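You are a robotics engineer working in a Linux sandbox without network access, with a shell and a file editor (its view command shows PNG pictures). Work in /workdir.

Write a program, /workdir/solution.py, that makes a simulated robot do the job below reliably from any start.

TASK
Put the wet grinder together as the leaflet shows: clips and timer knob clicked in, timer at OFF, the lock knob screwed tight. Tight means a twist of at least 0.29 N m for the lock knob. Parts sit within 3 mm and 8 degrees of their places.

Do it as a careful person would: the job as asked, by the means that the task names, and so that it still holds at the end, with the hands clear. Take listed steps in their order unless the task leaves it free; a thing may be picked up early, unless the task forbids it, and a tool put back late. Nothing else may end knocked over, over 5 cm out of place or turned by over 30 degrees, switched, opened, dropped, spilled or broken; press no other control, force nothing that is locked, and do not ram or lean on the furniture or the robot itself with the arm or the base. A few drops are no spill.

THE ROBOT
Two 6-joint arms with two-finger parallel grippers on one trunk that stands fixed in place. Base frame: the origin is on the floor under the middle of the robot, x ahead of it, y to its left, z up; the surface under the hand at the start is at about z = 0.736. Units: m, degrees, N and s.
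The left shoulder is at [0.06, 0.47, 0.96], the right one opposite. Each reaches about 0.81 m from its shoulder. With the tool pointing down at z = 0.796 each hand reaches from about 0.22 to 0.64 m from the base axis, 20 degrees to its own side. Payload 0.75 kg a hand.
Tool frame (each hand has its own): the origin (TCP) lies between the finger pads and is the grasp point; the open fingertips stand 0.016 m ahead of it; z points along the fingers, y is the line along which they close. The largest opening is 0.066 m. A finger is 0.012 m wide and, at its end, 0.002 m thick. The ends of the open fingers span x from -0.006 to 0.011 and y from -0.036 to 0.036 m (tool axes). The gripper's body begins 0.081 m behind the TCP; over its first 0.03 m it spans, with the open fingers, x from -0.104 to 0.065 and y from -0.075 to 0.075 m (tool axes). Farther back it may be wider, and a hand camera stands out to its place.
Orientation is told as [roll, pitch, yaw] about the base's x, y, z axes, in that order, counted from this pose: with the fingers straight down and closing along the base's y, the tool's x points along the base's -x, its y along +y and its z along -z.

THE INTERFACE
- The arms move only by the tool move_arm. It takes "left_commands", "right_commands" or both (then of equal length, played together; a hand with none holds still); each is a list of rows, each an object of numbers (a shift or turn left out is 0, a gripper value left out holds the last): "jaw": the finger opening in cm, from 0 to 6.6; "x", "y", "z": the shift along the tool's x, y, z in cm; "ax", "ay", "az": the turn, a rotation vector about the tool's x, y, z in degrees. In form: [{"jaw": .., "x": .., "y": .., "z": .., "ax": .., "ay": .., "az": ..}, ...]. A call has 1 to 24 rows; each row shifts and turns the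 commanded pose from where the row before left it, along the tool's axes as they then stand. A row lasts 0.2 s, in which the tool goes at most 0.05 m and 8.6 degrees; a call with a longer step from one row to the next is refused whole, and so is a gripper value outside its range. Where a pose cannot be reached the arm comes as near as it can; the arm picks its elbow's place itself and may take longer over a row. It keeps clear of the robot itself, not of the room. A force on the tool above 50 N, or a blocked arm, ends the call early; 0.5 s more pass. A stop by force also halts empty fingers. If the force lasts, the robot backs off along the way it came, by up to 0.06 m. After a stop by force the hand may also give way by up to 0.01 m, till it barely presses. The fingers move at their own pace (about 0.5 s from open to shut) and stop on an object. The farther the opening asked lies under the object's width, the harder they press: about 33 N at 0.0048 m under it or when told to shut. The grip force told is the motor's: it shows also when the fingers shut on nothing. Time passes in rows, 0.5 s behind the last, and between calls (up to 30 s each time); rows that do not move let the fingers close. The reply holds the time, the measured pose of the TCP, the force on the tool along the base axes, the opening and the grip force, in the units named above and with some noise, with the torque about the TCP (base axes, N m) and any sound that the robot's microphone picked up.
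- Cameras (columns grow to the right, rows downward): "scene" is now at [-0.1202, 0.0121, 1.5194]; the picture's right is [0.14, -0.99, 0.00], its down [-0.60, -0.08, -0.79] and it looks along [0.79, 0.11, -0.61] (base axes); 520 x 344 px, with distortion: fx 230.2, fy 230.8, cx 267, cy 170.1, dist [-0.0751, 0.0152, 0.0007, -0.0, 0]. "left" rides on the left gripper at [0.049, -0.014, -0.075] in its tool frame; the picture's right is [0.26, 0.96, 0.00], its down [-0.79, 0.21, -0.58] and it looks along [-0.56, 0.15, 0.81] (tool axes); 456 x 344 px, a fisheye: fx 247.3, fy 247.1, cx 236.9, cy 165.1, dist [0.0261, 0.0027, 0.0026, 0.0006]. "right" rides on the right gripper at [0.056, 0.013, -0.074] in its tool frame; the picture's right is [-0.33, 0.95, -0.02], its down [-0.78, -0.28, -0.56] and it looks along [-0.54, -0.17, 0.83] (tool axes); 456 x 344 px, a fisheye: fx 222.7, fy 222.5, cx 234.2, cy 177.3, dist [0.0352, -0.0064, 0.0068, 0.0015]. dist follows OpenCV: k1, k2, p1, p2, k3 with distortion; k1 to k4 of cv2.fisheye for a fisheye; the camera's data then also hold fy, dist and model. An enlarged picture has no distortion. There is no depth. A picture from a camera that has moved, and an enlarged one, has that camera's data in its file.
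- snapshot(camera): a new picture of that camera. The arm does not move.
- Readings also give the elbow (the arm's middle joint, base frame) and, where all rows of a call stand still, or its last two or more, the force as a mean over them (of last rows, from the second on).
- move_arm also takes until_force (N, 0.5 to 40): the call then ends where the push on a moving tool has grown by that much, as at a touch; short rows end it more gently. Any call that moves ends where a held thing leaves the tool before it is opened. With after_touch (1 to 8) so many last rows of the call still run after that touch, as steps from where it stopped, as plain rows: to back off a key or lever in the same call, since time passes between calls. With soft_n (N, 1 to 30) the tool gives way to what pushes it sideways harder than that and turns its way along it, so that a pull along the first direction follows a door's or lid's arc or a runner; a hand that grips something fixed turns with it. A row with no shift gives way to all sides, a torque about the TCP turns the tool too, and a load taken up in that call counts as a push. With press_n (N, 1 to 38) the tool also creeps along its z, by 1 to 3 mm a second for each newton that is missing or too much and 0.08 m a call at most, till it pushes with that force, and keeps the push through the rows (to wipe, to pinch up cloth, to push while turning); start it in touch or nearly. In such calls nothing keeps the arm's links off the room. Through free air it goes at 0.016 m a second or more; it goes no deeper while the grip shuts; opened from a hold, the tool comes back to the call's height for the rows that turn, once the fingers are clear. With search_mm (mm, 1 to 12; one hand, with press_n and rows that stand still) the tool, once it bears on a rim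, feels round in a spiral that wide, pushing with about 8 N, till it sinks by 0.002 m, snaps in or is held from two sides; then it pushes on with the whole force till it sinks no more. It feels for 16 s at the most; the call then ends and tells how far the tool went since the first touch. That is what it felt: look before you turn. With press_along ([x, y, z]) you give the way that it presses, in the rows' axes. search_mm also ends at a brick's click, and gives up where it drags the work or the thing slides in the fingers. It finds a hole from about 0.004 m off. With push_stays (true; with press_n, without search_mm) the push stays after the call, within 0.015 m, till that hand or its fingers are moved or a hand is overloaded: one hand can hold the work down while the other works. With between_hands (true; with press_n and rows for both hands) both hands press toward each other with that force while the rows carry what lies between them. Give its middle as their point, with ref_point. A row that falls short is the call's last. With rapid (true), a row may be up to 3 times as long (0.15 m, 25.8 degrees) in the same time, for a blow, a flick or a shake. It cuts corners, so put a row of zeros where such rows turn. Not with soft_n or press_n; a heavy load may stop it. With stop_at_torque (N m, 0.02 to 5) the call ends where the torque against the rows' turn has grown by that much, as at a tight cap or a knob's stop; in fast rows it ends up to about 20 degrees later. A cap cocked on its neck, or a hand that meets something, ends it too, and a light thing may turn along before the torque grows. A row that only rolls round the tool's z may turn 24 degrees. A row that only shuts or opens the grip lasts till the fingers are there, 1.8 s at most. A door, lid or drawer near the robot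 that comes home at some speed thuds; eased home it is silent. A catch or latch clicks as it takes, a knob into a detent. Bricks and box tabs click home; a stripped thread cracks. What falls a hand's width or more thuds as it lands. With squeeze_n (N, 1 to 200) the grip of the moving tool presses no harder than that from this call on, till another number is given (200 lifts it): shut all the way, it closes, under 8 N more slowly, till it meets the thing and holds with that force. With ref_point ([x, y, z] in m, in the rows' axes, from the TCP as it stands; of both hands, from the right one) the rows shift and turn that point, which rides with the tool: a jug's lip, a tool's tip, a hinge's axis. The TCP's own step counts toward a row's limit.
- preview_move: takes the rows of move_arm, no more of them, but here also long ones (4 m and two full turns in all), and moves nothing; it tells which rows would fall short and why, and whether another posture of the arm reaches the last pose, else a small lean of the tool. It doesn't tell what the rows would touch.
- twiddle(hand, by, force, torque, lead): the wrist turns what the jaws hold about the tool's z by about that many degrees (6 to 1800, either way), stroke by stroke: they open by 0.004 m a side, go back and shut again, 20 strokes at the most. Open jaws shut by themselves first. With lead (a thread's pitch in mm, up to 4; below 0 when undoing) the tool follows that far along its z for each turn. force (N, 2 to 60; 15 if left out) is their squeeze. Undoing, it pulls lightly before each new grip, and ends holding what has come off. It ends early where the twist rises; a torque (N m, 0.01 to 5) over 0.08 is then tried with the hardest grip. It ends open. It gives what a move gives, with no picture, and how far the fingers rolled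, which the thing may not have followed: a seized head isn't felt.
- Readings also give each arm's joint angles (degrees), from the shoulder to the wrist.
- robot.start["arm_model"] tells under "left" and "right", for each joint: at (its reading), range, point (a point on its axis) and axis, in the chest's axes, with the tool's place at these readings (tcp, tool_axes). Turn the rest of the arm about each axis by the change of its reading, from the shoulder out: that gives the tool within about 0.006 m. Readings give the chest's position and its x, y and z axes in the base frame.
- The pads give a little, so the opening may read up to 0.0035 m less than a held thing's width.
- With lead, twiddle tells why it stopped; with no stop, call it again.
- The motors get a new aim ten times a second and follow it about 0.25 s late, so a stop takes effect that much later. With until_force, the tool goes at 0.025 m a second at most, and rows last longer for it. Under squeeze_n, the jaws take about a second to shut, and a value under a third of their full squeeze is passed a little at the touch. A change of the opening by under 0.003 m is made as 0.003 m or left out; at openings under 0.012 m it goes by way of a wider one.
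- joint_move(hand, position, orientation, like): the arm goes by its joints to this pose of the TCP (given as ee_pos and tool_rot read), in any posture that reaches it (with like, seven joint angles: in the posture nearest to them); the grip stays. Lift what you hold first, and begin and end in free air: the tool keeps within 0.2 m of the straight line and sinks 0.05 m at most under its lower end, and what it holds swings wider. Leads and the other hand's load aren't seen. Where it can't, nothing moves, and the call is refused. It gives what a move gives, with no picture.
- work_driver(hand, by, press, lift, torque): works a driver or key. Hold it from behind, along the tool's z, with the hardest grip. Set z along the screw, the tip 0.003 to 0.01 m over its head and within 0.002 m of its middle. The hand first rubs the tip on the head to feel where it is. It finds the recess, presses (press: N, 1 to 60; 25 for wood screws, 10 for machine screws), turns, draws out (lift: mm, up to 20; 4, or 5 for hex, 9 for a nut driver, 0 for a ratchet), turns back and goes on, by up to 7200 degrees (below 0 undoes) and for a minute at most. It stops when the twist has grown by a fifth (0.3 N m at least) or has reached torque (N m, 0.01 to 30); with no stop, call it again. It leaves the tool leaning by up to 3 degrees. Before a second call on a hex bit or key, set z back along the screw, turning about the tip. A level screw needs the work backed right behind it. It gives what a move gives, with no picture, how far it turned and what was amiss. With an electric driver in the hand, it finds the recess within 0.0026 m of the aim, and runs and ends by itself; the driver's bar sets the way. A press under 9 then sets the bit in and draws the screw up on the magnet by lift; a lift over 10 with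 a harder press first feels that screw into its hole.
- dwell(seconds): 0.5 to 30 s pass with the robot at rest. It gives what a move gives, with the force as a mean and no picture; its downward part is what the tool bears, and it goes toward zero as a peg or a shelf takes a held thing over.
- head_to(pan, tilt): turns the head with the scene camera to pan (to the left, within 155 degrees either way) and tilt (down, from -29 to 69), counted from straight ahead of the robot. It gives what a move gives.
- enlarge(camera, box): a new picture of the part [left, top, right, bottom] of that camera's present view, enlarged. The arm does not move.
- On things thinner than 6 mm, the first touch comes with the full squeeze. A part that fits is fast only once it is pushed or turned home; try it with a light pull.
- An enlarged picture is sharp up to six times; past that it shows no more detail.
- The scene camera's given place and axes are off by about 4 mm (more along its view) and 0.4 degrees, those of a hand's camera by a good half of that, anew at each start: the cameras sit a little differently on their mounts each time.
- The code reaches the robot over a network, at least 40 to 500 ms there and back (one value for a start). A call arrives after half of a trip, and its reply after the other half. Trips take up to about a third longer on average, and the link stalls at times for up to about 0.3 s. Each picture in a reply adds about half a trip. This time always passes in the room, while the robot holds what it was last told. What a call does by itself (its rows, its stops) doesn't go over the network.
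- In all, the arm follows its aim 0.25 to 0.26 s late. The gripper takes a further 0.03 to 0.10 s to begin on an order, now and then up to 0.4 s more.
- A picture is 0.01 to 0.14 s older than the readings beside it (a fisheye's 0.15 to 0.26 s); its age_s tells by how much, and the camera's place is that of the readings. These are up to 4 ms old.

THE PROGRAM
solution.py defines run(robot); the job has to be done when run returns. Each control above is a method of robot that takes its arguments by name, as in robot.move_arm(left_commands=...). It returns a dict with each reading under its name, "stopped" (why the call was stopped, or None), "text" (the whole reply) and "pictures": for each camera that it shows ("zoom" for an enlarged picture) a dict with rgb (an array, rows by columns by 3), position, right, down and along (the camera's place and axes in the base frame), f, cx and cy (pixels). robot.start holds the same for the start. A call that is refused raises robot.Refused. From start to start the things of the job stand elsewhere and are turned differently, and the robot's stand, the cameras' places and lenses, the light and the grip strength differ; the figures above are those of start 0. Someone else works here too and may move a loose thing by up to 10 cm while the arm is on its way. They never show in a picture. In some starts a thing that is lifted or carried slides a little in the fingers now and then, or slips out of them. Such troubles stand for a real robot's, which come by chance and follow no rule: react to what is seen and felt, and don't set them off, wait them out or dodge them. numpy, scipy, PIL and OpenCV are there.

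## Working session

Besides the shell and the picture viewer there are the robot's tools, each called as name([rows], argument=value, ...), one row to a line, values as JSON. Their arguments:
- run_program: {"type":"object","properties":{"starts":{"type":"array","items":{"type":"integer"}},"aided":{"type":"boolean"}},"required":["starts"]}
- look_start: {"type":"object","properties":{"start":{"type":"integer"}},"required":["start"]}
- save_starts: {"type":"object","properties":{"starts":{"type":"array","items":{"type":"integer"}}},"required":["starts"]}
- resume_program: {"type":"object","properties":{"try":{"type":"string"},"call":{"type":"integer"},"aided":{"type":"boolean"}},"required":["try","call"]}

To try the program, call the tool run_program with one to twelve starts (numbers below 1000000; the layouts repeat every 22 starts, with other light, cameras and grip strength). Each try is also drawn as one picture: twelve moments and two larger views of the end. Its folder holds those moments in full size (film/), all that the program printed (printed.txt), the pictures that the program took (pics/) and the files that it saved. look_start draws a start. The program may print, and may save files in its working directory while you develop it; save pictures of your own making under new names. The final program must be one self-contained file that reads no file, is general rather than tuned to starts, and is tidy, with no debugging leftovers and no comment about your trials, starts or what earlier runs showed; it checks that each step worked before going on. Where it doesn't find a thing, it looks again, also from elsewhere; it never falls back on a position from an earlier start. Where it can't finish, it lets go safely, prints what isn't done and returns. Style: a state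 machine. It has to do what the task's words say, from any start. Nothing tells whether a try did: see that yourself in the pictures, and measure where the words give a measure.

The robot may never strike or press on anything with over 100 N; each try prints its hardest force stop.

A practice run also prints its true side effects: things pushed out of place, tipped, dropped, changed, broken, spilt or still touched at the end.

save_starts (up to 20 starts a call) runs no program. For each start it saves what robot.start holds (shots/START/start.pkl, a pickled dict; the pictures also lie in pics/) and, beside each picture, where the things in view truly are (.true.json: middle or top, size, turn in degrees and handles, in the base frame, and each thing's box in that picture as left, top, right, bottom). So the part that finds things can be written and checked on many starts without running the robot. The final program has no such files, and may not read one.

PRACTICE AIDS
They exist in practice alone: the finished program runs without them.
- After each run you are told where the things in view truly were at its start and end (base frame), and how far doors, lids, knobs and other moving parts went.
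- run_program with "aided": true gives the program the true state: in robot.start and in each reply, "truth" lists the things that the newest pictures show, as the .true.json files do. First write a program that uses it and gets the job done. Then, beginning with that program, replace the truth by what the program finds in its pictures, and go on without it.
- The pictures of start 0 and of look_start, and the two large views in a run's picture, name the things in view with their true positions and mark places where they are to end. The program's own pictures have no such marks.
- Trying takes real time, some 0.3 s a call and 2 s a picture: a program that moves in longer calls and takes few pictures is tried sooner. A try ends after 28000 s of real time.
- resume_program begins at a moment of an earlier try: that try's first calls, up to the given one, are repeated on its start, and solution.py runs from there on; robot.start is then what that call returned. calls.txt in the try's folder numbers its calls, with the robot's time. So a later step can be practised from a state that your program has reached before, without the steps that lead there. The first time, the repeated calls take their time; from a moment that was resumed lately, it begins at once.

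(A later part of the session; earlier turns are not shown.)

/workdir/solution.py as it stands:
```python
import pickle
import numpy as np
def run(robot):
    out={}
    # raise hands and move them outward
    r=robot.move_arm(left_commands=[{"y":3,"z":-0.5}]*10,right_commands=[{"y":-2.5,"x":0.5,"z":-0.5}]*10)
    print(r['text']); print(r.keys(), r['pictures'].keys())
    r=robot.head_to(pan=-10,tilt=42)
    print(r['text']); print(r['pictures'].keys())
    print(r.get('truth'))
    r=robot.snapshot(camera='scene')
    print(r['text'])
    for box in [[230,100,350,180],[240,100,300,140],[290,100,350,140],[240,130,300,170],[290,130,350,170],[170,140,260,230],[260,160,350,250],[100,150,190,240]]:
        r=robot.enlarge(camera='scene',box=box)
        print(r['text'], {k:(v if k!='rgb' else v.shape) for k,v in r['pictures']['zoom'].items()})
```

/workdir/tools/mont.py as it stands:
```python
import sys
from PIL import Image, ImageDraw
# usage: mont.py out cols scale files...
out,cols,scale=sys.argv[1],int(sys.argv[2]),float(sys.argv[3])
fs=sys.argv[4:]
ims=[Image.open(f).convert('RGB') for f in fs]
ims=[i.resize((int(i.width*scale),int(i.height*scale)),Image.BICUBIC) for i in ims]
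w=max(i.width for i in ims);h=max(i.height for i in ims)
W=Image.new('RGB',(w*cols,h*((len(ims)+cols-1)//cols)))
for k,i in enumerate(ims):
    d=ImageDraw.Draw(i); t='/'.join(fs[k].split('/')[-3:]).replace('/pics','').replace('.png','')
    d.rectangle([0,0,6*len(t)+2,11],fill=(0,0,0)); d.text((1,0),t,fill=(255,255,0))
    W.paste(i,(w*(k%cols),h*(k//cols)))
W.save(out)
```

View /tmp/a.png

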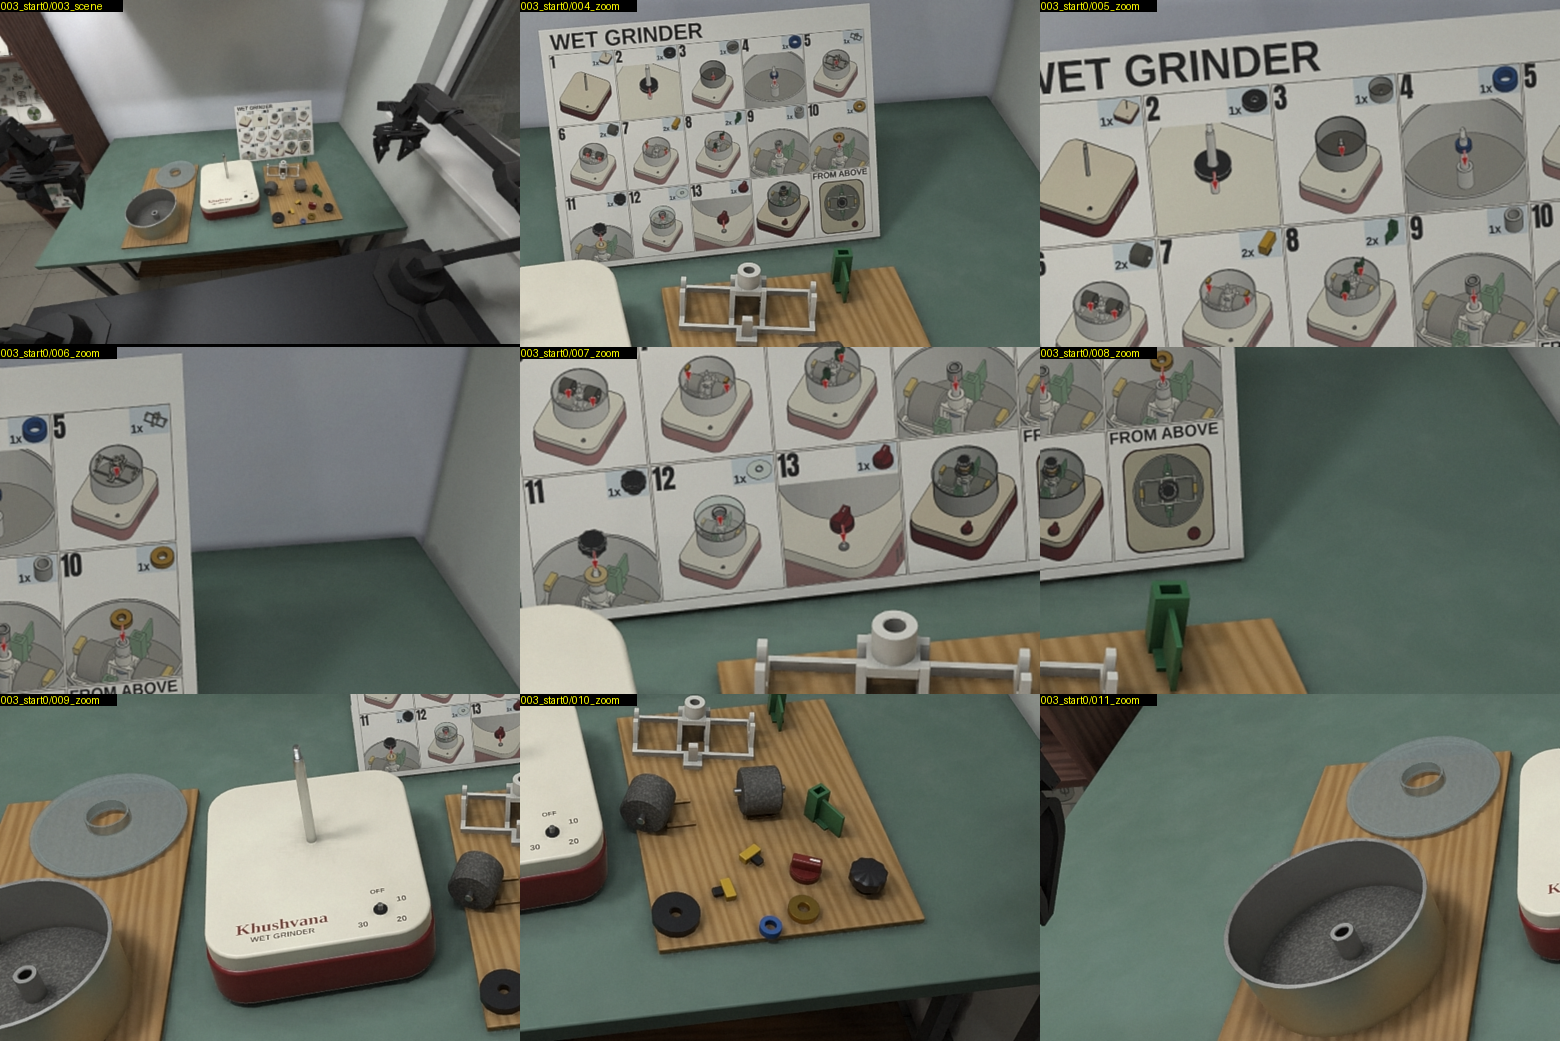

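View /workdir/runs/003_start0/film.png

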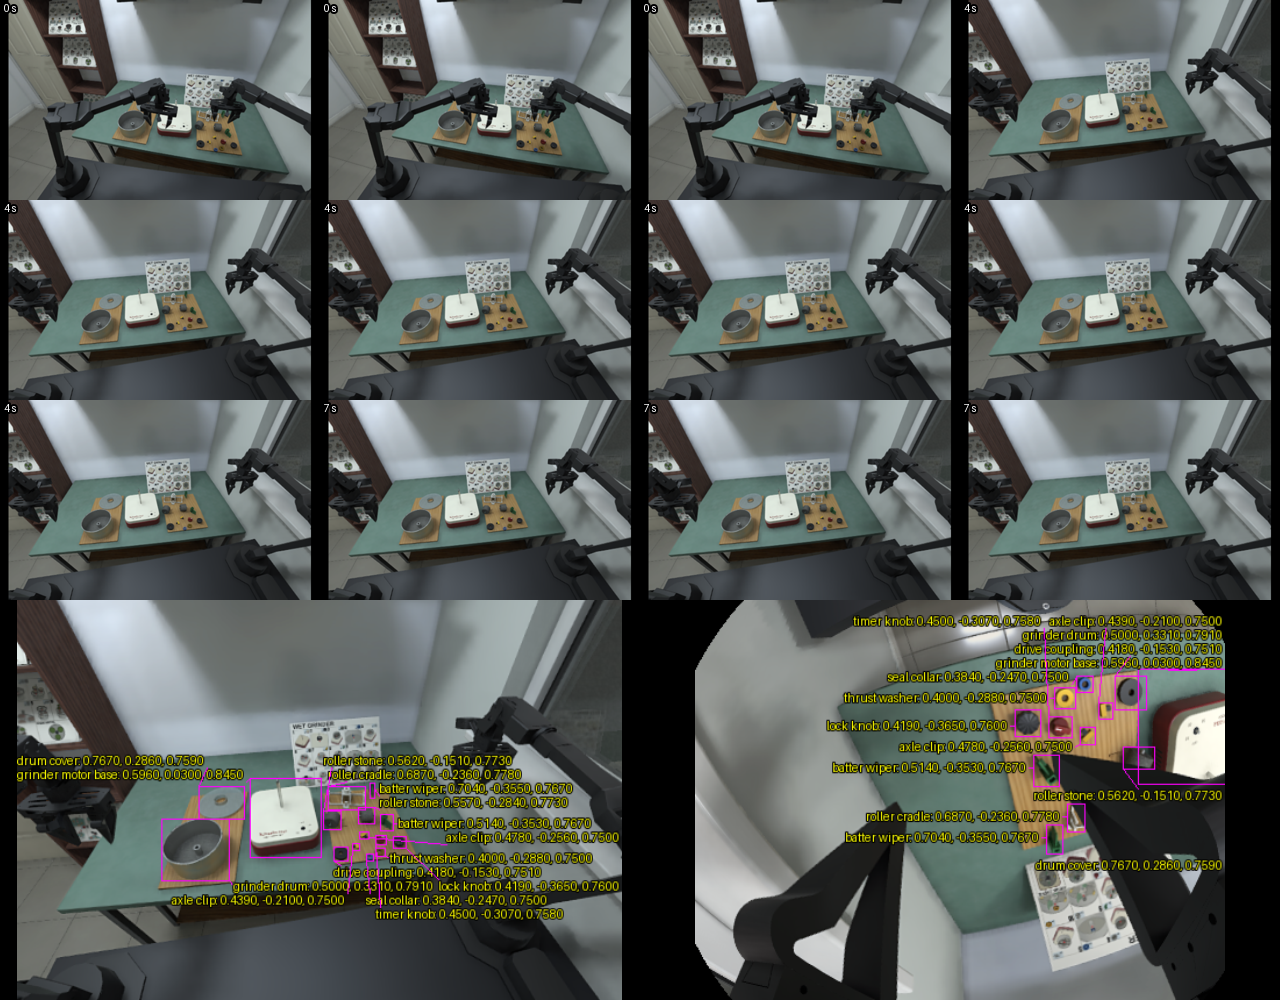

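```bash
cd /workdir; mkdir -p dev; cat > dev/base0.py <<'E'
import pickle, time
import numpy as np, cv2
from scipy.spatial.transform import Rotation as Rot
R0=np.diag([-1.,1,-1])
def rpy2R(rpy): return Rot.from_euler('xyz',rpy,degrees=True).as_matrix()@R0
def R2rpy(R): return Rot.from_matrix(R@R0.T).as_euler('xyz',degrees=True)
LOG=[]
class A:
    def __init__(s,robot,side):
        s.robot=robot;s.side=side; s.take(robot.start); s.cp=s.p.copy(); s.cR=rpy2R([0,0,0]); 
    def take(s,r):
        s.r=r; s.p=np.array(r[s.side+'_ee_pos']); s.R=rpy2R(r[s.side+'_tool_rot'])
    def rows(s,p,R,step=0.04,ang=8,jaw=None):
        p=np.array(p,float)
        rv=Rot.from_matrix(s.cR.T@R).as_rotvec()
        n=max(1,int(np.ceil(max(np.linalg.norm(p-s.cp)/step,np.degrees(np.linalg.norm(rv))/ang))))
        out=[];Rc=s.cR;dR=Rot.from_rotvec(rv/n).as_matrix();d=(p-s.cp)/n
        for i in range(n):
            t=Rc.T@d*100;a=np.degrees(rv/n)
            row=dict(x=t[0],y=t[1],z=t[2],ax=a[0],ay=a[1],az=a[2])
            if jaw is not None: row['jaw']=jaw
            out.append({k:float(v) for k,v in row.items()});Rc=Rc@dR
        s.cp=p;s.cR=R
        return out
    def send(s,rows,**kw):
        for i in range(0,len(rows),24):
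            r=s.robot.move_arm(**{s.side+'_commands':rows[i:i+24]},**kw); s.take(r)
            if r['stopped']: print('STOP',r['stopped']); break
        return r
    def go(s,p,rpy,step=0.04,jaw=None,**kw):
        r=s.send(s.rows(p,rpy2R(rpy),step=step,jaw=jaw),**kw); s.show(); return r
    def show(s):
        r=s.r
        print(s.side,'t',r['time_s'],'cmd',s.cp.round(4),'err mm',((s.p-s.cp)*1000).round(1),'rot',r[s.side+'_tool_rot'],'F',r[s.side+'_contact_force'],'M',r[s.side+'_moment'],'q',r[s.side+'_joint angles'],'w',r[s.side+'_gripper_width'],r[s.side+'_grip_force'])
def snap(robot,cam,box=None,tag=''):
    r=robot.snapshot(camera=cam) if box is None else robot.enlarge(camera=cam,box=[float(b) for b in box])
    r=dict(r); r['cam']=cam; r['tag']=tag; r['box']=box
    LOG.append(r); return r
def save():
    pickle.dump(LOG,open('log.pkl','wb'))
E
cat > dev/e1.py <<'E'
def run(robot):
    L=A(robot,'left');R=A(robot,'right')
    L.go([0.45,0.35,1.05],[0,0,0])
    robot.dwell(seconds=0.5)
    r=snap(robot,'left'); print(r.keys()); print(r['text']); print(r['truth'][:2])
    L.go([0.66,0.40,0.88],[0,0,0]); snap(robot,'left'); snap(robot,'left',[140,40,330,190])
    L.go([0.50,0.33,0.90],[0,0,0]); snap(robot,'left'); snap(robot,'left',[140,20,330,170])
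    L.go([0.45,0.35,1.05],[0,0,0])
    # leaflet
    R.go([0.68,-0.25,1.02],[0,-15,0]); snap(robot,'right')
    for b in [[110,60,240,160],[230,60,360,160],[110,150,240,250],[230,150,360,250]]:
        snap(robot,'right',b)
    for p,o in [([0.67,-0.236,0.86],[0,0,0]),([0.687,-0.25,0.86],[0,0,90]),([0.69,-0.355,0.83],[0,0,0]),([0.53,-0.284,0.83],[0,0,0]),([0.49,-0.353,0.82],[0,0,0]),([0.45,-0.256,0.80],[0,0,0]),([0.42,-0.21,0.79],[0,0,0]),([0.43,-0.307,0.80],[0,0,0]),([0.40,-0.365,0.80],[0,0,0]),([0.37,-0.265,0.79],[0,0,0]),([0.40,-0.17,0.79],[0,0,0])]:
        R.go([R.cp[0],R.cp[1],max(R.cp[2],0.86)],R2rpy(R.cR))
        R.go([p[0],p[1],0.86],o)
        R.go(p,o); snap(robot,'right'); snap(robot,'right',[134,85,334,235])
    R.go([0.40,-0.17,1.0],[0,0,0])
    R.go([0.58,0.03,1.0],[0,0,0]); snap(robot,'right'); snap(robot,'right',[134,85,334,235])
    R.go([0.47,-0.04,1.0],[0,0,0])
    R.go([0.47,-0.04,0.88],[0,0,0]); snap(robot,'right'); snap(robot,'right',[134,85,334,235])
    save()
E
cat dev/base0.py dev/e1.py > solution.py
```

```text
(no output)
```

run_program(starts=[0], aided=true)

```text
start 0: the program ran to its end; ended at 70 s after 79 calls; force stops 0; side effects: none; picture: runs/004_start0/film.png
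truly, at the start (base frame, m): grinder motor base middle [0.596, 0.03, 0.845], turned -89.0 degrees; drive coupling middle [0.418, -0.153, 0.751], turned 49.0 degrees; grinder drum middle [0.5, 0.331, 0.791], turned 11.0 degrees; seal collar middle [0.384, -0.247, 0.75], turned -4.0 degrees; roller cradle middle [0.687, -0.236, 0.778], turned 76.0 degrees; roller stone middle [0.562, -0.151, 0.773], turned 152.0 degrees; batter wiper middle [0.704, -0.355, 0.767], turned 80.0 degrees; roller stone middle [0.557, -0.284, 0.773], turned 85.0 degrees; batter wiper middle [0.514, -0.353, 0.767], turned 113.0 degrees; thrust washer middle [0.4, -0.288, 0.75], turned -83.0 degrees; drum cover middle [0.767, 0.286, 0.759], turned -15.0 degrees; axle clip middle [0.439, -0.21, 0.75], turned 93.0 degrees; axle clip middle [0.478, -0.256, 0.75], turned -153.0 degrees; lock knob middle [0.419, -0.365, 0.76], turned -104.0 degrees; timer knob middle [0.45, -0.307, 0.758], turned 152.0 degrees; parts board middle [0.558, -0.279, 0.743], turned -93.0 degrees
truly, at the end (base frame, m): grinder motor base middle [0.596, 0.03, 0.845], turned -89.0 degrees; drive coupling middle [0.418, -0.153, 0.751], turned 49.0 degrees; grinder drum middle [0.5, 0.331, 0.791], turned 11.0 degrees; seal collar middle [0.384, -0.247, 0.75], turned -4.0 degrees; roller cradle middle [0.687, -0.236, 0.778], turned 76.0 degrees; roller stone middle [0.562, -0.151, 0.773], turned 152.0 degrees; batter wiper middle [0.704, -0.355, 0.767], turned 80.0 degrees; roller stone middle [0.557, -0.284, 0.773], turned 85.0 degrees; batter wiper middle [0.514, -0.353, 0.767], turned 113.0 degrees; pressure sleeve middle [0.635, 0.436, 0.756], turned 179.0 degrees; thrust washer middle [0.4, -0.288, 0.75],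 turned -83.0 degrees; drum cover middle [0.767, 0.286, 0.759], turned -15.0 degrees; axle clip middle [0.439, -0.21, 0.75], turned 93.0 degrees; axle clip middle [0.478, -0.256, 0.75], turned -153.0 degrees; lock knob middle [0.419, -0.365, 0.76], turned -104.0 degrees; timer knob middle [0.45, -0.307, 0.758], turned 152.0 degrees
3, 0.2, 6.3] M [-0.24, 0.25, 0.1] q [31.6, 11.1, 0.0, 123.0, 2.6, 49.3, 29.9] w 0.066 0.1
right t 51.0 cmd [ 0.43  -0.307  0.86 ] err mm [-104.2    9.4   19.8] rot [-0.9, 5.6, 0.2] F [-1.6, 0.3, -9.2] M [0.23, -0.24, -0.08] q [31.6, 6.0, 0.0, 119.3, 2.5, 60.0, 30.0] w 0.066 0.1
right t 52.1 cmd [ 0.4   -0.365  0.86 ] err mm [-96.4  14.7  28.2] rot [-0.5, 5.2, 0.1] F [11.2, 7.1, -0.8] M [-0.09, 0.41, -0.04] q [24.9, -2.7, 0.0, 128.5, 2.0, 59.3, 23.6] w 0.066 0.1
right t 53.2 cmd [ 0.4   -0.365  0.8  ] err mm [-99.   12.1  34.1] rot [-0.1, 3.8, -0.1] F [3.1, 0.9, 6.3] M [-0.17, 0.28, 0.01] q [24.7, 3.6, 0.0, 134.1, 2.2, 45.8, 23.1] w 0.066 0.1
right t 55.1 cmd [ 0.4   -0.365  0.86 ] err mm [-100.9   11.6   21.7] rot [-0.6, 5.5, 0.2] F [-1.5, -0.6, -9.4] M [0.21, -0.24, -0.06] q [24.7, -2.6, 0.0, 130.0, 2.0, 58.0, 23.3] w 0.066 0.1
right t 56.4 cmd [ 0.37  -0.265  0.86 ] err mm [-99.6   6.2  33.4] rot [-0.4, 4.1, 0.0] F [-8.3, -8.0, -2.7] M [0.23, -0.36, 0.07] q [43.4, 0.1, 0.0, 123.7, 3.0, 59.4, 41.8] w 0.066 0.0
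right t 57.5 cmd [ 0.37  -0.265  0.79 ] err mm [-99.1  10.6  39.1] rot [-0.1, 3.8, -0.2] F [3.5, 1.9, 6.2] M [-0.28, 0.16, 0.04] q [44.0, 9.0, 0.0, 127.8, 3.6, 46.1, 41.6] w 0.066 0.0
right t 59.2 cmd [ 0.37  -0.265  0.86 ] err mm [-101.9    7.7   24.8] rot [-1.3, 5.3, 0.2] F [-2.1, 0.0, -9.1] M [0.25, -0.17, -0.03] q [43.8, 1.9, 0.0, 123.6, 3.2, 59.2, 41.8] w 0.066 0.1
right t 60.5 cmd [ 0.4  -0.17  0.86] err mm [-97.    5.1  30. ] rot [-0.5, 4.1, 0.0] F [-8.4, -10.5, -1.1] M [0.23, -0.27, 0.01] q [50.0, 15.5, 0.0, 103.2, 3.2, 64.4, 48.5] w 0.066 0.1
right t 61.6 cmd [ 0.4  -0.17  0.79] err mm [-97.  10.  35.] rot [-0.3, 3.8, -0.1] F [3.6, 2.4, 6.1] M [-0.32, 0.13, 0.06] q [50.5, 22.7, 0.0, 106.5, 3.5, 53.5, 48.4] w 0.066 0.0
right t 64.1 cmd [ 0.4  -0.17  1.  ] err mm [-90.   14.7  14.2] rot [-1.8, 5.4, 0.2] F [-1.7, -0.2, -7.4] M [0.34, -0.17, 0.0] q [50.0, 11.9, 0.0, 83.5, 3.0, 89.5, 49.5] w 0.066 0.1
right t 66.0 cmd [0.58 0.03 1.  ] err mm [-178.5  -87.    26. ] rot [0.0, 3.7, 0.3] F [-5.1, -3.7, -0.7] M [0.25, -0.32, -0.03] q [49.3, 51.1, 0.0, 14.7, 3.2, 116.6, 50.4] w 0.066 0.1
right t 68.2 cmd [ 0.47 -0.04  1.  ] err mm [-175.7  -88.3   22.6] rot [-2.1, 5.2, -0.1] F [10.5, 14.1, 5.2] M [-0.33, 0.16, 0.06] q [54.1, 14.2, 0.0, 78.7, 3.0, 92.0, 54.1] w 0.066 0.0
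right t 69.5 cmd [ 0.47 -0.04  0.88] err mm [-186.2  -89.5   39.3] rot [-0.4, 3.8, -0.2] F [2.8, 3.1, 5.7] M [-0.27, 0.11, 0.07] q [55.2, 15.7, 0.0, 96.7, 3.2, 70.2, 54.2] w 0.066 0.1
```

```bash
cd /workdir; d=$(ls -d runs/* | tail -1); echo $d; cut -c1-260 $d/printed.txt | head -60; ls $d $d/pics | tr '\n' ' '
```

```text
runs/004_start0
left t 2.2 cmd [0.45 0.35 1.05] err mm [-2.5 -2.8 -1.4] rot [0.0, 0.6, -0.1] F [-14.6, 3.2, -7.7] M [-0.01, -0.28, 0.04] q [17.5, 9.6, 0.0, 80.0, 0.1, 91.0, 17.4] w 0.066 0.1
dict_keys(['stopped', 'text', 'taken', 'truth', 'pictures', 'cam', 'tag', 'box'])
taken
[{'name': 'grinder motor base', 'centre': [0.596, 0.03, 0.845], 'size': [0.242, 0.275, 0.218], 'yaw': -89.0, 'tilt': 0, 'foot_top_z': [0.736, 0.954]}, {'name': 'drive coupling', 'centre': [0.418, -0.153, 0.751], 'size': [0.052, 0.05, 0.012], 'yaw': 49.0, 'tilt
left t 6.1 cmd [0.66 0.4  0.88] err mm [-14.8  -1.3  -1.5] rot [0.0, 1.2, 0.1] F [-12.5, 1.3, 1.0] M [0.03, -0.4, 0.05] q [6.9, 65.6, 0.0, 15.0, 0.2, 100.6, 6.9] w 0.066 0.1
left t 8.7 cmd [0.5  0.33 0.9 ] err mm [-9.3  1.1 -5.5] rot [0.4, 2.3, -0.1] F [18.5, -5.5, -1.5] M [0.11, 0.35, -0.01] q [17.7, 25.3, 0.0, 86.5, 0.4, 70.5, 17.4] w 0.066 0.0
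left t 10.8 cmd [0.45 0.35 1.05] err mm [-8.  -4.4 -8.5] rot [0.4, 2.3, 0.0] F [-0.4, 0.0, -8.4] M [-0.12, -0.3, 0.04] q [17.9, 9.8, 0.0, 81.0, 0.3, 91.5, 17.8] w 0.066 0.0
right t 13.0 cmd [ 0.68 -0.25  1.02] err mm [-90.2  11.7   6. ] rot [-0.1, -10.3, -0.1] F [-7.9, -4.2, -0.9] M [0.25, -0.31, 0.02] q [25.2, 51.7, 0.0, 14.0, -4.6, 105.0, 23.7] w 0.066 0.1
right t 15.4 cmd [ 0.68 -0.25  1.02] err mm [-90.2  11.6   5.8] rot [-0.1, -10.3, -0.1] F [-8.3, -2.6, -1.2] M [0.24, -0.3, 0.02] q [25.2, 51.8, 0.0, 13.9, -4.6, 105.0, 23.7] w 0.066 0.1
right t 17.3 cmd [ 0.67  -0.236  0.86 ] err mm [-95.7   9.9  12.5] rot [-0.1, 4.1, 0.0] F [-7.8, -3.7, 2.0] M [-0.06, -0.08, -0.05] q [24.8, 56.2, 0.0, 34.8, 1.6, 92.8, 24.8] w 0.066 0.1
right t 18.2 cmd [ 0.67  -0.236  0.86 ] err mm [-95.7  10.1  11.4] rot [-0.2, 4.2, 0.0] F [-3.5, -1.3, 3.6] M [-0.13, -0.02, 0.0] q [24.8, 56.3, 0.0, 34.9, 1.6, 92.7, 24.8] w 0.066 0.0
right t 19.6 cmd [ 0.67  -0.236  0.86 ] err mm [-95.7  10.1  11.4] rot [-0.2, 4.2, 0.0] F [-2.8, -2.8, 2.9] M [-0.14, -0.01, 0.0] q [24.8, 56.3, 0.0, 34.9, 1.6, 92.7, 24.8] w 0.066 0.1
right t 22.8 cmd [ 0.687 -0.25   0.86 ] err mm [-98.6  12.1   5.9] rot [4.7, 0.4, 89.8] F [-27.3, -12.1, -2.0] M [0.12, -0.41, -0.03] q [23.2, 62.1, 0.0, 24.6, 1.5, 97.7, -66.5] w 0.066 0.1
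right t 23.6 cmd [ 0.687 -0.25   0.86 ] err mm [-98.5  12.1   6. ] rot [4.6, 0.3, 89.9] F [-28.7, -12.1, -1.8] M [0.08, -0.37, -0.05] q [23.2, 62.1, 0.0, 24.6, 1.5, 97.7, -66.6] w 0.066 0.1
right t 25.2 cmd [ 0.687 -0.25   0.86 ] err mm [-98.5  12.1   6. ] rot [4.6, 0.3, 89.9] F [-28.5, -11.2, -2.3] M [0.12, -0.38, -0.06] q [23.2, 62.1, 0.0, 24.6, 1.5, 97.7, -66.6] w 0.066 0.1
right t 28.3 cmd [ 0.69  -0.355  0.86 ] err mm [-100.9   13.9  -12.1] rot [-0.3, 6.3, 0.6] F [30.5, 8.0, -1.6] M [0.03, 0.44, 0.04] q [13.3, 51.3, 0.0, 49.2, 1.2, 85.8, 12.4] w 0.066 0.1
right t 29.3 cmd [ 0.69  -0.355  0.83 ] err mm [-102.    12.4    1.2] rot [-0.1, 5.4, 0.4] F [16.6, 4.0, 1.6] M [0.03, 0.36, 0.03] q [13.2, 51.0, 0.0, 53.0, 1.1, 81.3, 12.5] w 0.066 0.1
right t 30.8 cmd [ 0.69  -0.355  0.86 ] err mm [-103.8   11.5  -17. ] rot [-0.5, 7.0, 0.3] F [-2.7, 1.3, -8.9] M [0.16, -0.35, 0.04] q [13.2, 51.3, 0.0, 50.3, 1.1, 85.4, 12.6] w 0.066 0.1
right t 32.5 cmd [ 0.53  -0.284  0.86 ] err mm [-98.5   3.8  10. ] rot [-1.1, 5.8, 0.0] F [15.9, 7.6, -2.4] M [-0.24, 0.29, 0.05] q [26.3, 23.3, 0.0, 95.3, 1.8, 67.1, 25.4] w 0.066 0.1
right t 33.4 cmd [ 0.53  -0.284  0.83 ] err mm [-99.    5.2  25.8] rot [-0.2, 4.0, 0.0] F [3.5, 1.2, 5.6] M [-0.23, 0.33, 0.07] q [26.5, 23.5, 0.0, 97.9, 1.8, 62.3, 25.5] w 0.066 0.1
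right t 35.0 cmd [ 0.53  -0.284  0.86 ] err mm [-102.3    3.7    6.2] rot [-1.2, 6.1, 0.0] F [-2.0, -1.6, -9.2] M [0.12, -0.35, 0.04] q [26.5, 23.3, 0.0, 96.1, 1.8, 66.6, 25.6] w 0.066 0.0
right t 36.1 cmd [ 0.49  -0.353  0.86 ] err mm [-98.   12.2  15.3] rot [-0.6, 5.6, 0.1] F [13.1, 4.7, -2.4] M [-0.05, 0.41, -0.05] q [20.4, 12.8, 0.0, 110.6, 1.6, 62.1, 19.5] w 0.066 0.0
right t 37.2 cmd [ 0.49  -0.353  0.82 ] err mm [-99.4  10.5  29.3] rot [-0.1, 4.0, 0.0] F [3.8, -0.1, 5.2] M [-0.13, 0.35, 0.06] q [20.4, 14.5, 0.0, 114.1, 1.6, 55.2, 19.4] w 0.066 0.1
right t 38.9 cmd [ 0.49  -0.353  0.86 ] err mm [-103.4    9.7   12.2] rot [-0.7, 6.0, 0.1] F [-1.6, -1.8, -9.5] M [0.16, -0.36, -0.03] q [20.4, 12.5, 0.0, 111.8, 1.6, 61.6, 19.4] w 0.066 0.0
right t 40.2 cmd [ 0.45  -0.256  0.86 ] err mm [-99.7   5.2  23.2] rot [-0.6, 4.5, 0.0] F [-8.9, -6.3, -3.4] M [0.11, -0.4, 0.06] q [35.9, 12.3, 0.0, 109.4, 2.5, 62.3, 34.6] w 0.066 0.1
right t 41.3 cmd [ 0.45  -0.256  0.8  ] err mm [-99.9  12.   31.3] rot [-0.2, 3.9, 0.1] F [3.6, 1.0, 5.8] M [-0.27, 0.24, 0.11] q [36.7, 18.4, 0.0, 112.2, 2.8, 52.7, 34.8] w 0.066 0.0
right t 43.0 cmd [ 0.45  -0.256  0.86 ] err mm [-102.9    9.9   14.7] rot [-1.3, 5.7, 0.2] F [-1.6, -0.4, -8.0] M [0.24, -0.2, -0.02] q [36.6, 14.1, 0.0, 108.8, 2.7, 62.5, 35.0] w 0.066 0.0
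right t 44.1 cmd [ 0.42 -0.21  0.86] err mm [-97.5   5.8  24.6] rot [-1.1, 4.8, 0.0] F [-5.5, -6.2, -4.7] M [0.2, -0.39, 0.07] q [44.0, 14.0, 0.0, 106.7, 2.9, 63.6, 42.5] w 0.066 0.1
right t 45.2 cmd [ 0.42 -0.21  0.79] err mm [-99.4  10.3  33.8] rot [-0.2, 3.9, -0.1] F [3.4, 2.2, 4.9] M [-0.3, 0.17, 0.08] q [44.7, 20.3, 0.0, 110.9, 3.3, 51.8, 42.6] w 0.066 0.0
right t 46.9 cmd [ 0.42 -0.21  0.86] err mm [-101.1    7.8   15.7] rot [-1.6, 5.5, 0.2] F [-2.2, -0.9, -8.6] M [0.31, -0.19, -0.06] q [44.5, 15.2, 0.0, 106.9, 3.1, 63.0, 42.6] w 0.066 0.1
right t 48.2 cmd [ 0.43  -0.307  0.86 ] err mm [-97.8  12.7  22.4] rot [-0.8, 5.4, 0.1] F [11.9, 8.0, -2.2] M [-0.11, 0.42, -0.12] q [31.5, 6.7, 0.0, 117.8, 2.5, 60.6, 30.1] w 0.066 0.0
right t 49.3 cmd [ 0.43  -0.307  0.8  ] err mm [-101.3   10.8   34.6] rot [-0.1, 3.9, -0.1] F [3.3, 0.2, 6.3] M [-0.24, 0.25, 0.1] q [31.6, 11.1, 0.0, 123.0, 2.6, 49.3, 29.9] w 0.066 0.1
right t 51.0 cmd [ 0.43  -0.307  0.86 ] err mm [-104.2    9.4   19.8] rot [-0.9, 5.6, 0.2] F [-1.6, 0.3, -9.2] M [0.23, -0.24, -0.08] q [31.6, 6.0, 0.0, 119.3, 2.5, 60.0, 30.0] w 0.066 0.1
right t 52.1 cmd [ 0.4   -0.365  0.86 ] err mm [-96.4  14.7  28.2] rot [-0.5, 5.2, 0.1] F [11.2, 7.1, -0.8] M [-0.09, 0.41, -0.04] q [24.9, -2.7, 0.0, 128.5, 2.0, 59.3, 23.6] w 0.066 0.1
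right t 53.2 cmd [ 0.4   -0.365  0.8  ] err mm [-99.   12.1  34.1] rot [-0.1, 3.8, -0.1] F [3.1, 0.9, 6.3] M [-0.17, 0.28, 0.01] q [24.7, 3.6, 0.0, 134.1, 2.2, 45.8, 23.1] w 0.066 0.1
right t 55.1 cmd [ 0.4   -0.365  0.86 ] err mm [-100.9   11.6   21.7] rot [-0.6, 5.5, 0.2] F [-1.5, -0.6, -9.4] M [0.21, -0.24, -0.06] q [24.7, -2.6, 0.0, 130.0, 2.0, 58.0, 23.3] w 0.066 0.1
right t 56.4 cmd [ 0.37  -0.265  0.86 ] err mm [-99.6   6.2  33.4] rot [-0.4, 4.1, 0.0] F [-8.3, -8.0, -2.7] M [0.23, -0.36, 0.07] q [43.4, 0.1, 0.0, 123.7, 3.0, 59.4, 41.8] w 0.066 0.0
right t 57.5 cmd [ 0.37  -0.265  0.79 ] err mm [-99.1  10.6  39.1] rot [-0.1, 3.8, -0.2] F [3.5, 1.9, 6.2] M [-0.28, 0.16, 0.04] q [44.0, 9.0, 0.0, 127.8, 3.6, 46.1, 41.6] w 0.066 0.0
right t 59.2 cmd [ 0.37  -0.265  0.86 ] err mm [-101.9    7.7   24.8] rot [-1.3, 5.3, 0.2] F [-2.1, 0.0, -9.1] M [0.25, -0.17, -0.03] q [43.8, 1.9, 0.0, 123.6, 3.2, 59.2, 41.8] w 0.066 0.1
right t 60.5 cmd [ 0.4  -0.17  0.86] err mm [-97.    5.1  30. ] rot [-0.5, 4.1, 0.0] F [-8.4, -10.5, -1.1] M [0.23, -0.27, 0.01] q [50.0, 15.5, 0.0, 103.2, 3.2, 64.4, 48.5] w 0.066 0.1
right t 61.6 cmd [ 0.4  -0.17  0.79] err mm [-97.  10.  35.] rot [-0.3, 3.8, -0.1] F [3.6, 2.4, 6.1] M [-0.32, 0.13, 0.06] q [50.5, 22.7, 0.0, 106.5, 3.5, 53.5, 48.4] w 0.066 0.0
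right t 64.1 cmd [ 0.4  -0.17  1.  ] err mm [-90.   14.7  14.2] rot [-1.8, 5.4, 0.2] F [-1.7, -0.2, -7.4] M [0.34, -0.17, 0.0] q [50.0, 11.9, 0.0, 83.5, 3.0, 89.5, 49.5] w 0.066 0.1
right t 66.0 cmd [0.58 0.03 1.  ] err mm [-178.5  -87.    26. ] rot [0.0, 3.7, 0.3] F [-5.1, -3.7, -0.7] M [0.25, -0.32, -0.03] q [49.3, 51.1, 0.0, 14.7, 3.2, 116.6, 50.4] w 0.066 0.1
right t 68.2 cmd [ 0.47 -0.04  1.  ] err mm [-175.7  -88.3   22.6] rot [-2.1, 5.2, -0.1] F [10.5, 14.1, 5.2] M [-0.33, 0.16, 0.06] q [54.1, 14.2, 0.0, 78.7, 3.0, 92.0, 54.1] w 0.066 0.0
right t 69.5 cmd [ 0.47 -0.04  0.88] err mm [-186.2  -89.5   39.3] rot [-0.4, 3.8, -0.2] F [2.8, 3.1, 5.7] M [-0.27, 0.11, 0.07] q [55.2, 15.7, 0.0, 96.7, 3.2, 70.2, 54.2] w 0.066 0.1
runs/004_start0: calls.txt film film.png log.pkl pics printed.txt solution.py  runs/004_start0/pics: 000_left.json 000_left.png 000_right.json 000_right.png 000_scene.json 000_scene.png 003_left.json 003_left.png 006_left.json 006_left.png 007_zoom.json 007_zoom.png 009_left.json 009_left.png 010_zoom.json 010_zoom.png 014_right.json 014_right.png 015_zoom.json 015_zoom.png 016_zoom.json 016_zoom.png 017_zoom.json 017_zoom.png 018_zoom.json 018_zoom.png 023_right.json 023_right.png 024_zoom.json 024_zoom.png 029_right.json 029_right.png 030_zoom.json 030_zoom.png 035_right.json 035_right.png 036_zoom.json 036_zoom.png 040_right.json 040_right.png 041_zoom.json 041_zoom.png 046_right.json 046_right.png 047_zoom.json 047_zoom.png 052_right.json 052_right.png 053_zoom.json 053_zoom.png 058_right.json 058_right.png 059_zoom.json 059_zoom.png 063_right.json 063_right.png 064_zoom.json 064_zoom.png 069_right.json 069_right.png 070_zoom.json 070_zoom.png 075_right.json 075_right.png 076_zoom.json 076_zoom.png 081_right.json 081_right.png 082_zoom.json 082_zoom.png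 085_right.json 085_right.png 086_zoom.json 086_zoom.png 090_right.json 090_right.png 091_zoom.json 091_zoom.png 
```

```bash
cd /workdir; python3 - <<'E'
import json,glob,numpy as np
for s in range(12):
    T={}
    for c in ['scene','left','right']:
        for t in json.load(open(f'shots/{s}/pics/000_{c}.true.json'))['things']:
            T[(t['name'],tuple(t['centre']))]=t
    o=[]
    for (n,c),t in T.items():
        dl=np.hypot(c[0]-.06,c[1]-.47);dr=np.hypot(c[0]-.06,c[1]+.47)
        if n=='grinder motor base': print(s,n,c,t['size'],t['yaw'],t['foot_top_z'],'dl %.3f dr %.3f'%(dl,dr))
        elif n in('roller cradle','batter wiper','drum cover','pressure sleeve','grinder drum','parts board'): o.append('%s %.2f,%.2f y%d d%.2f'%(n.split()[-1],c[0],c[1],t['yaw'],min(dl,dr)))
    print('    ',' | '.join(o))
E
d=runs/004_start0/pics; python3 tools/mont.py /tmp/a.png 4 0.95 $d/003_left.png $d/006_left.png $d/007_zoom.png $d/010_zoom.png $d/014_right.png $d/017_zoom.png $d/018_zoom.png $d/024_zoom.png $d/030_zoom.png $d/036_zoom.png $d/041_zoom.png $d/047_zoom.png
```

```text
0 grinder motor base (0.596, 0.03, 0.845) [0.242, 0.275, 0.218] -89.0 [0.736, 0.954] dl 0.693 dr 0.733
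     drum 0.50,0.33 y11 d0.46 | cradle 0.69,-0.24 y76 d0.67 | wiper 0.70,-0.35 y80 d0.65 | wiper 0.51,-0.35 y113 d0.47 | cover 0.77,0.29 y-15 d0.73 | board 0.56,-0.28 y-93 d0.53
1 grinder motor base (0.552, 0.001, 0.847) [0.243, 0.276, 0.219] 101.0 [0.738, 0.957] dl 0.680 dr 0.681
     drum 0.41,0.32 y167 d0.38 | cradle 0.69,-0.25 y-126 d0.67 | wiper 0.71,-0.37 y136 d0.66 | wiper 0.59,-0.41 y87 d0.53 | cover 0.68,0.27 y150 d0.65 | board 0.57,-0.35 y-76 d0.53
2 grinder motor base (0.48, 0.014, 0.843) [0.233, 0.264, 0.209] -76.0 [0.738, 0.948] dl 0.620 dr 0.641
     drum 0.37,0.31 y-174 d0.35 | cradle 0.67,-0.27 y63 d0.64 | wiper 0.66,-0.38 y-79 d0.61 | wiper 0.54,-0.39 y55 d0.48 | sleeve 0.50,0.42 y-69 d0.44 | cover 0.64,0.30 y-139 d0.60
3 grinder motor base (0.494, 0.064, 0.842) [0.236, 0.269, 0.213] -95.0 [0.735, 0.948] dl 0.594 dr 0.688
     drum 0.41,0.34 y175 d0.38 | cradle 0.61,-0.18 y-112 d0.63 | wiper 0.64,-0.31 y-58 d0.60 | wiper 0.53,-0.32 y124 d0.50 | sleeve 0.61,0.35 y-131 d0.56 | cover 0.73,0.31 y-74 d0.69
4 grinder motor base (0.493, 0.037, 0.844) [0.244, 0.278, 0.22] -83.0 [0.734, 0.954] dl 0.612 dr 0.667
     drum 0.40,0.33 y142 d0.36 | cradle 0.64,-0.20 y-54 d0.64 | wiper 0.63,-0.32 y101 d0.59 | wiper 0.54,-0.37 y122 d0.49 | cover 0.70,0.33 y132 d0.65 | board 0.53,-0.27 y-80 d0.50
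5 grinder motor base (0.476, 0.059, 0.849) [0.233, 0.265, 0.21] -82.0 [0.744, 0.954] dl 0.585 dr 0.673
     drum 0.36,0.29 y142 d0.36 | cradle 0.59,-0.18 y85 d0.61 | wiper 0.63,-0.32 y-105 d0.59 | wiper 0.48,-0.36 y105 d0.43 | cover 0.65,0.33 y97 d0.60 | board 0.50,-0.25 y-83 d0.49
6 grinder motor base (0.469, 0.034, 0.851) [0.237, 0.27, 0.214] -97.0 [0.744, 0.957] dl 0.598 dr 0.649
     drum 0.37,0.33 y-3 d0.34 | cradle 0.63,-0.22 y87 d0.62 | wiper 0.59,-0.35 y-31 d0.54 | wiper 0.51,-0.35 y-151 d0.47 | sleeve 0.52,0.41 y-145 d0.46 | cover 0.62,0.30 y138 d0.58
7 grinder motor base (0.574, 0.039, 0.842) [0.232, 0.264, 0.209] 86.0 [0.737, 0.946] dl 0.671 dr 0.723
     drum 0.40,0.28 y10 d0.39 | cradle 0.68,-0.27 y-81 d0.65 | wiper 0.68,-0.41 y173 d0.62 | wiper 0.48,-0.33 y49 d0.44 | sleeve 0.53,0.42 y-174 d0.47 | cover 0.63,0.34 y-143 d0.58
8 grinder motor base (0.497, 0.112, 0.855) [0.243, 0.276, 0.218] -98.0 [0.746, 0.964] dl 0.565 dr 0.728
     drum 0.32,0.40 y-99 d0.27 | cradle 0.65,-0.14 y-169 d0.67 | wiper 0.59,-0.26 y-146 d0.58 | wiper 0.52,-0.27 y-89 d0.50 | sleeve 0.51,0.49 y1 d0.45 | cover 0.62,0.42 y46 d0.57
9 grinder motor base (0.464, -0.025, 0.851) [0.247, 0.28, 0.222] -105.0 [0.74, 0.962] dl 0.639 dr 0.601
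     drum 0.37,0.30 y-61 d0.36 | cradle 0.59,-0.29 y132 d0.56 | wiper 0.61,-0.40 y120 d0.56 | wiper 0.42,-0.38 y2 d0.38 | cover 0.64,0.26 y-22 d0.62 | board 0.47,-0.35 y-86 d0.43
10 grinder motor base (0.532, -0.067, 0.852) [0.246, 0.28, 0.221] -90.0 [0.742, 0.963] dl 0.715 dr 0.621
     drum 0.42,0.17 y-160 d0.47 | cradle 0.59,-0.31 y-89 d0.55 | wiper 0.57,-0.45 y-107 d0.52 | wiper 0.45,-0.46 y-15 d0.39 | sleeve 0.54,0.30 y-18 d0.51 | cover 0.74,0.20 y23 d0.73
11 grinder motor base (0.596, -0.011, 0.853) [0.24, 0.272, 0.216] -83.0 [0.745, 0.961] dl 0.720 dr 0.706
     drum 0.48,0.32 y-44 d0.45 | cradle 0.65,-0.26 y-149 d0.63 | wiper 0.60,-0.37 y-175 d0.55 | wiper 0.52,-0.38 y-80 d0.46 | cover 0.72,0.28 y-136 d0.69 | board 0.52,-0.30 y-90 d0.49
```

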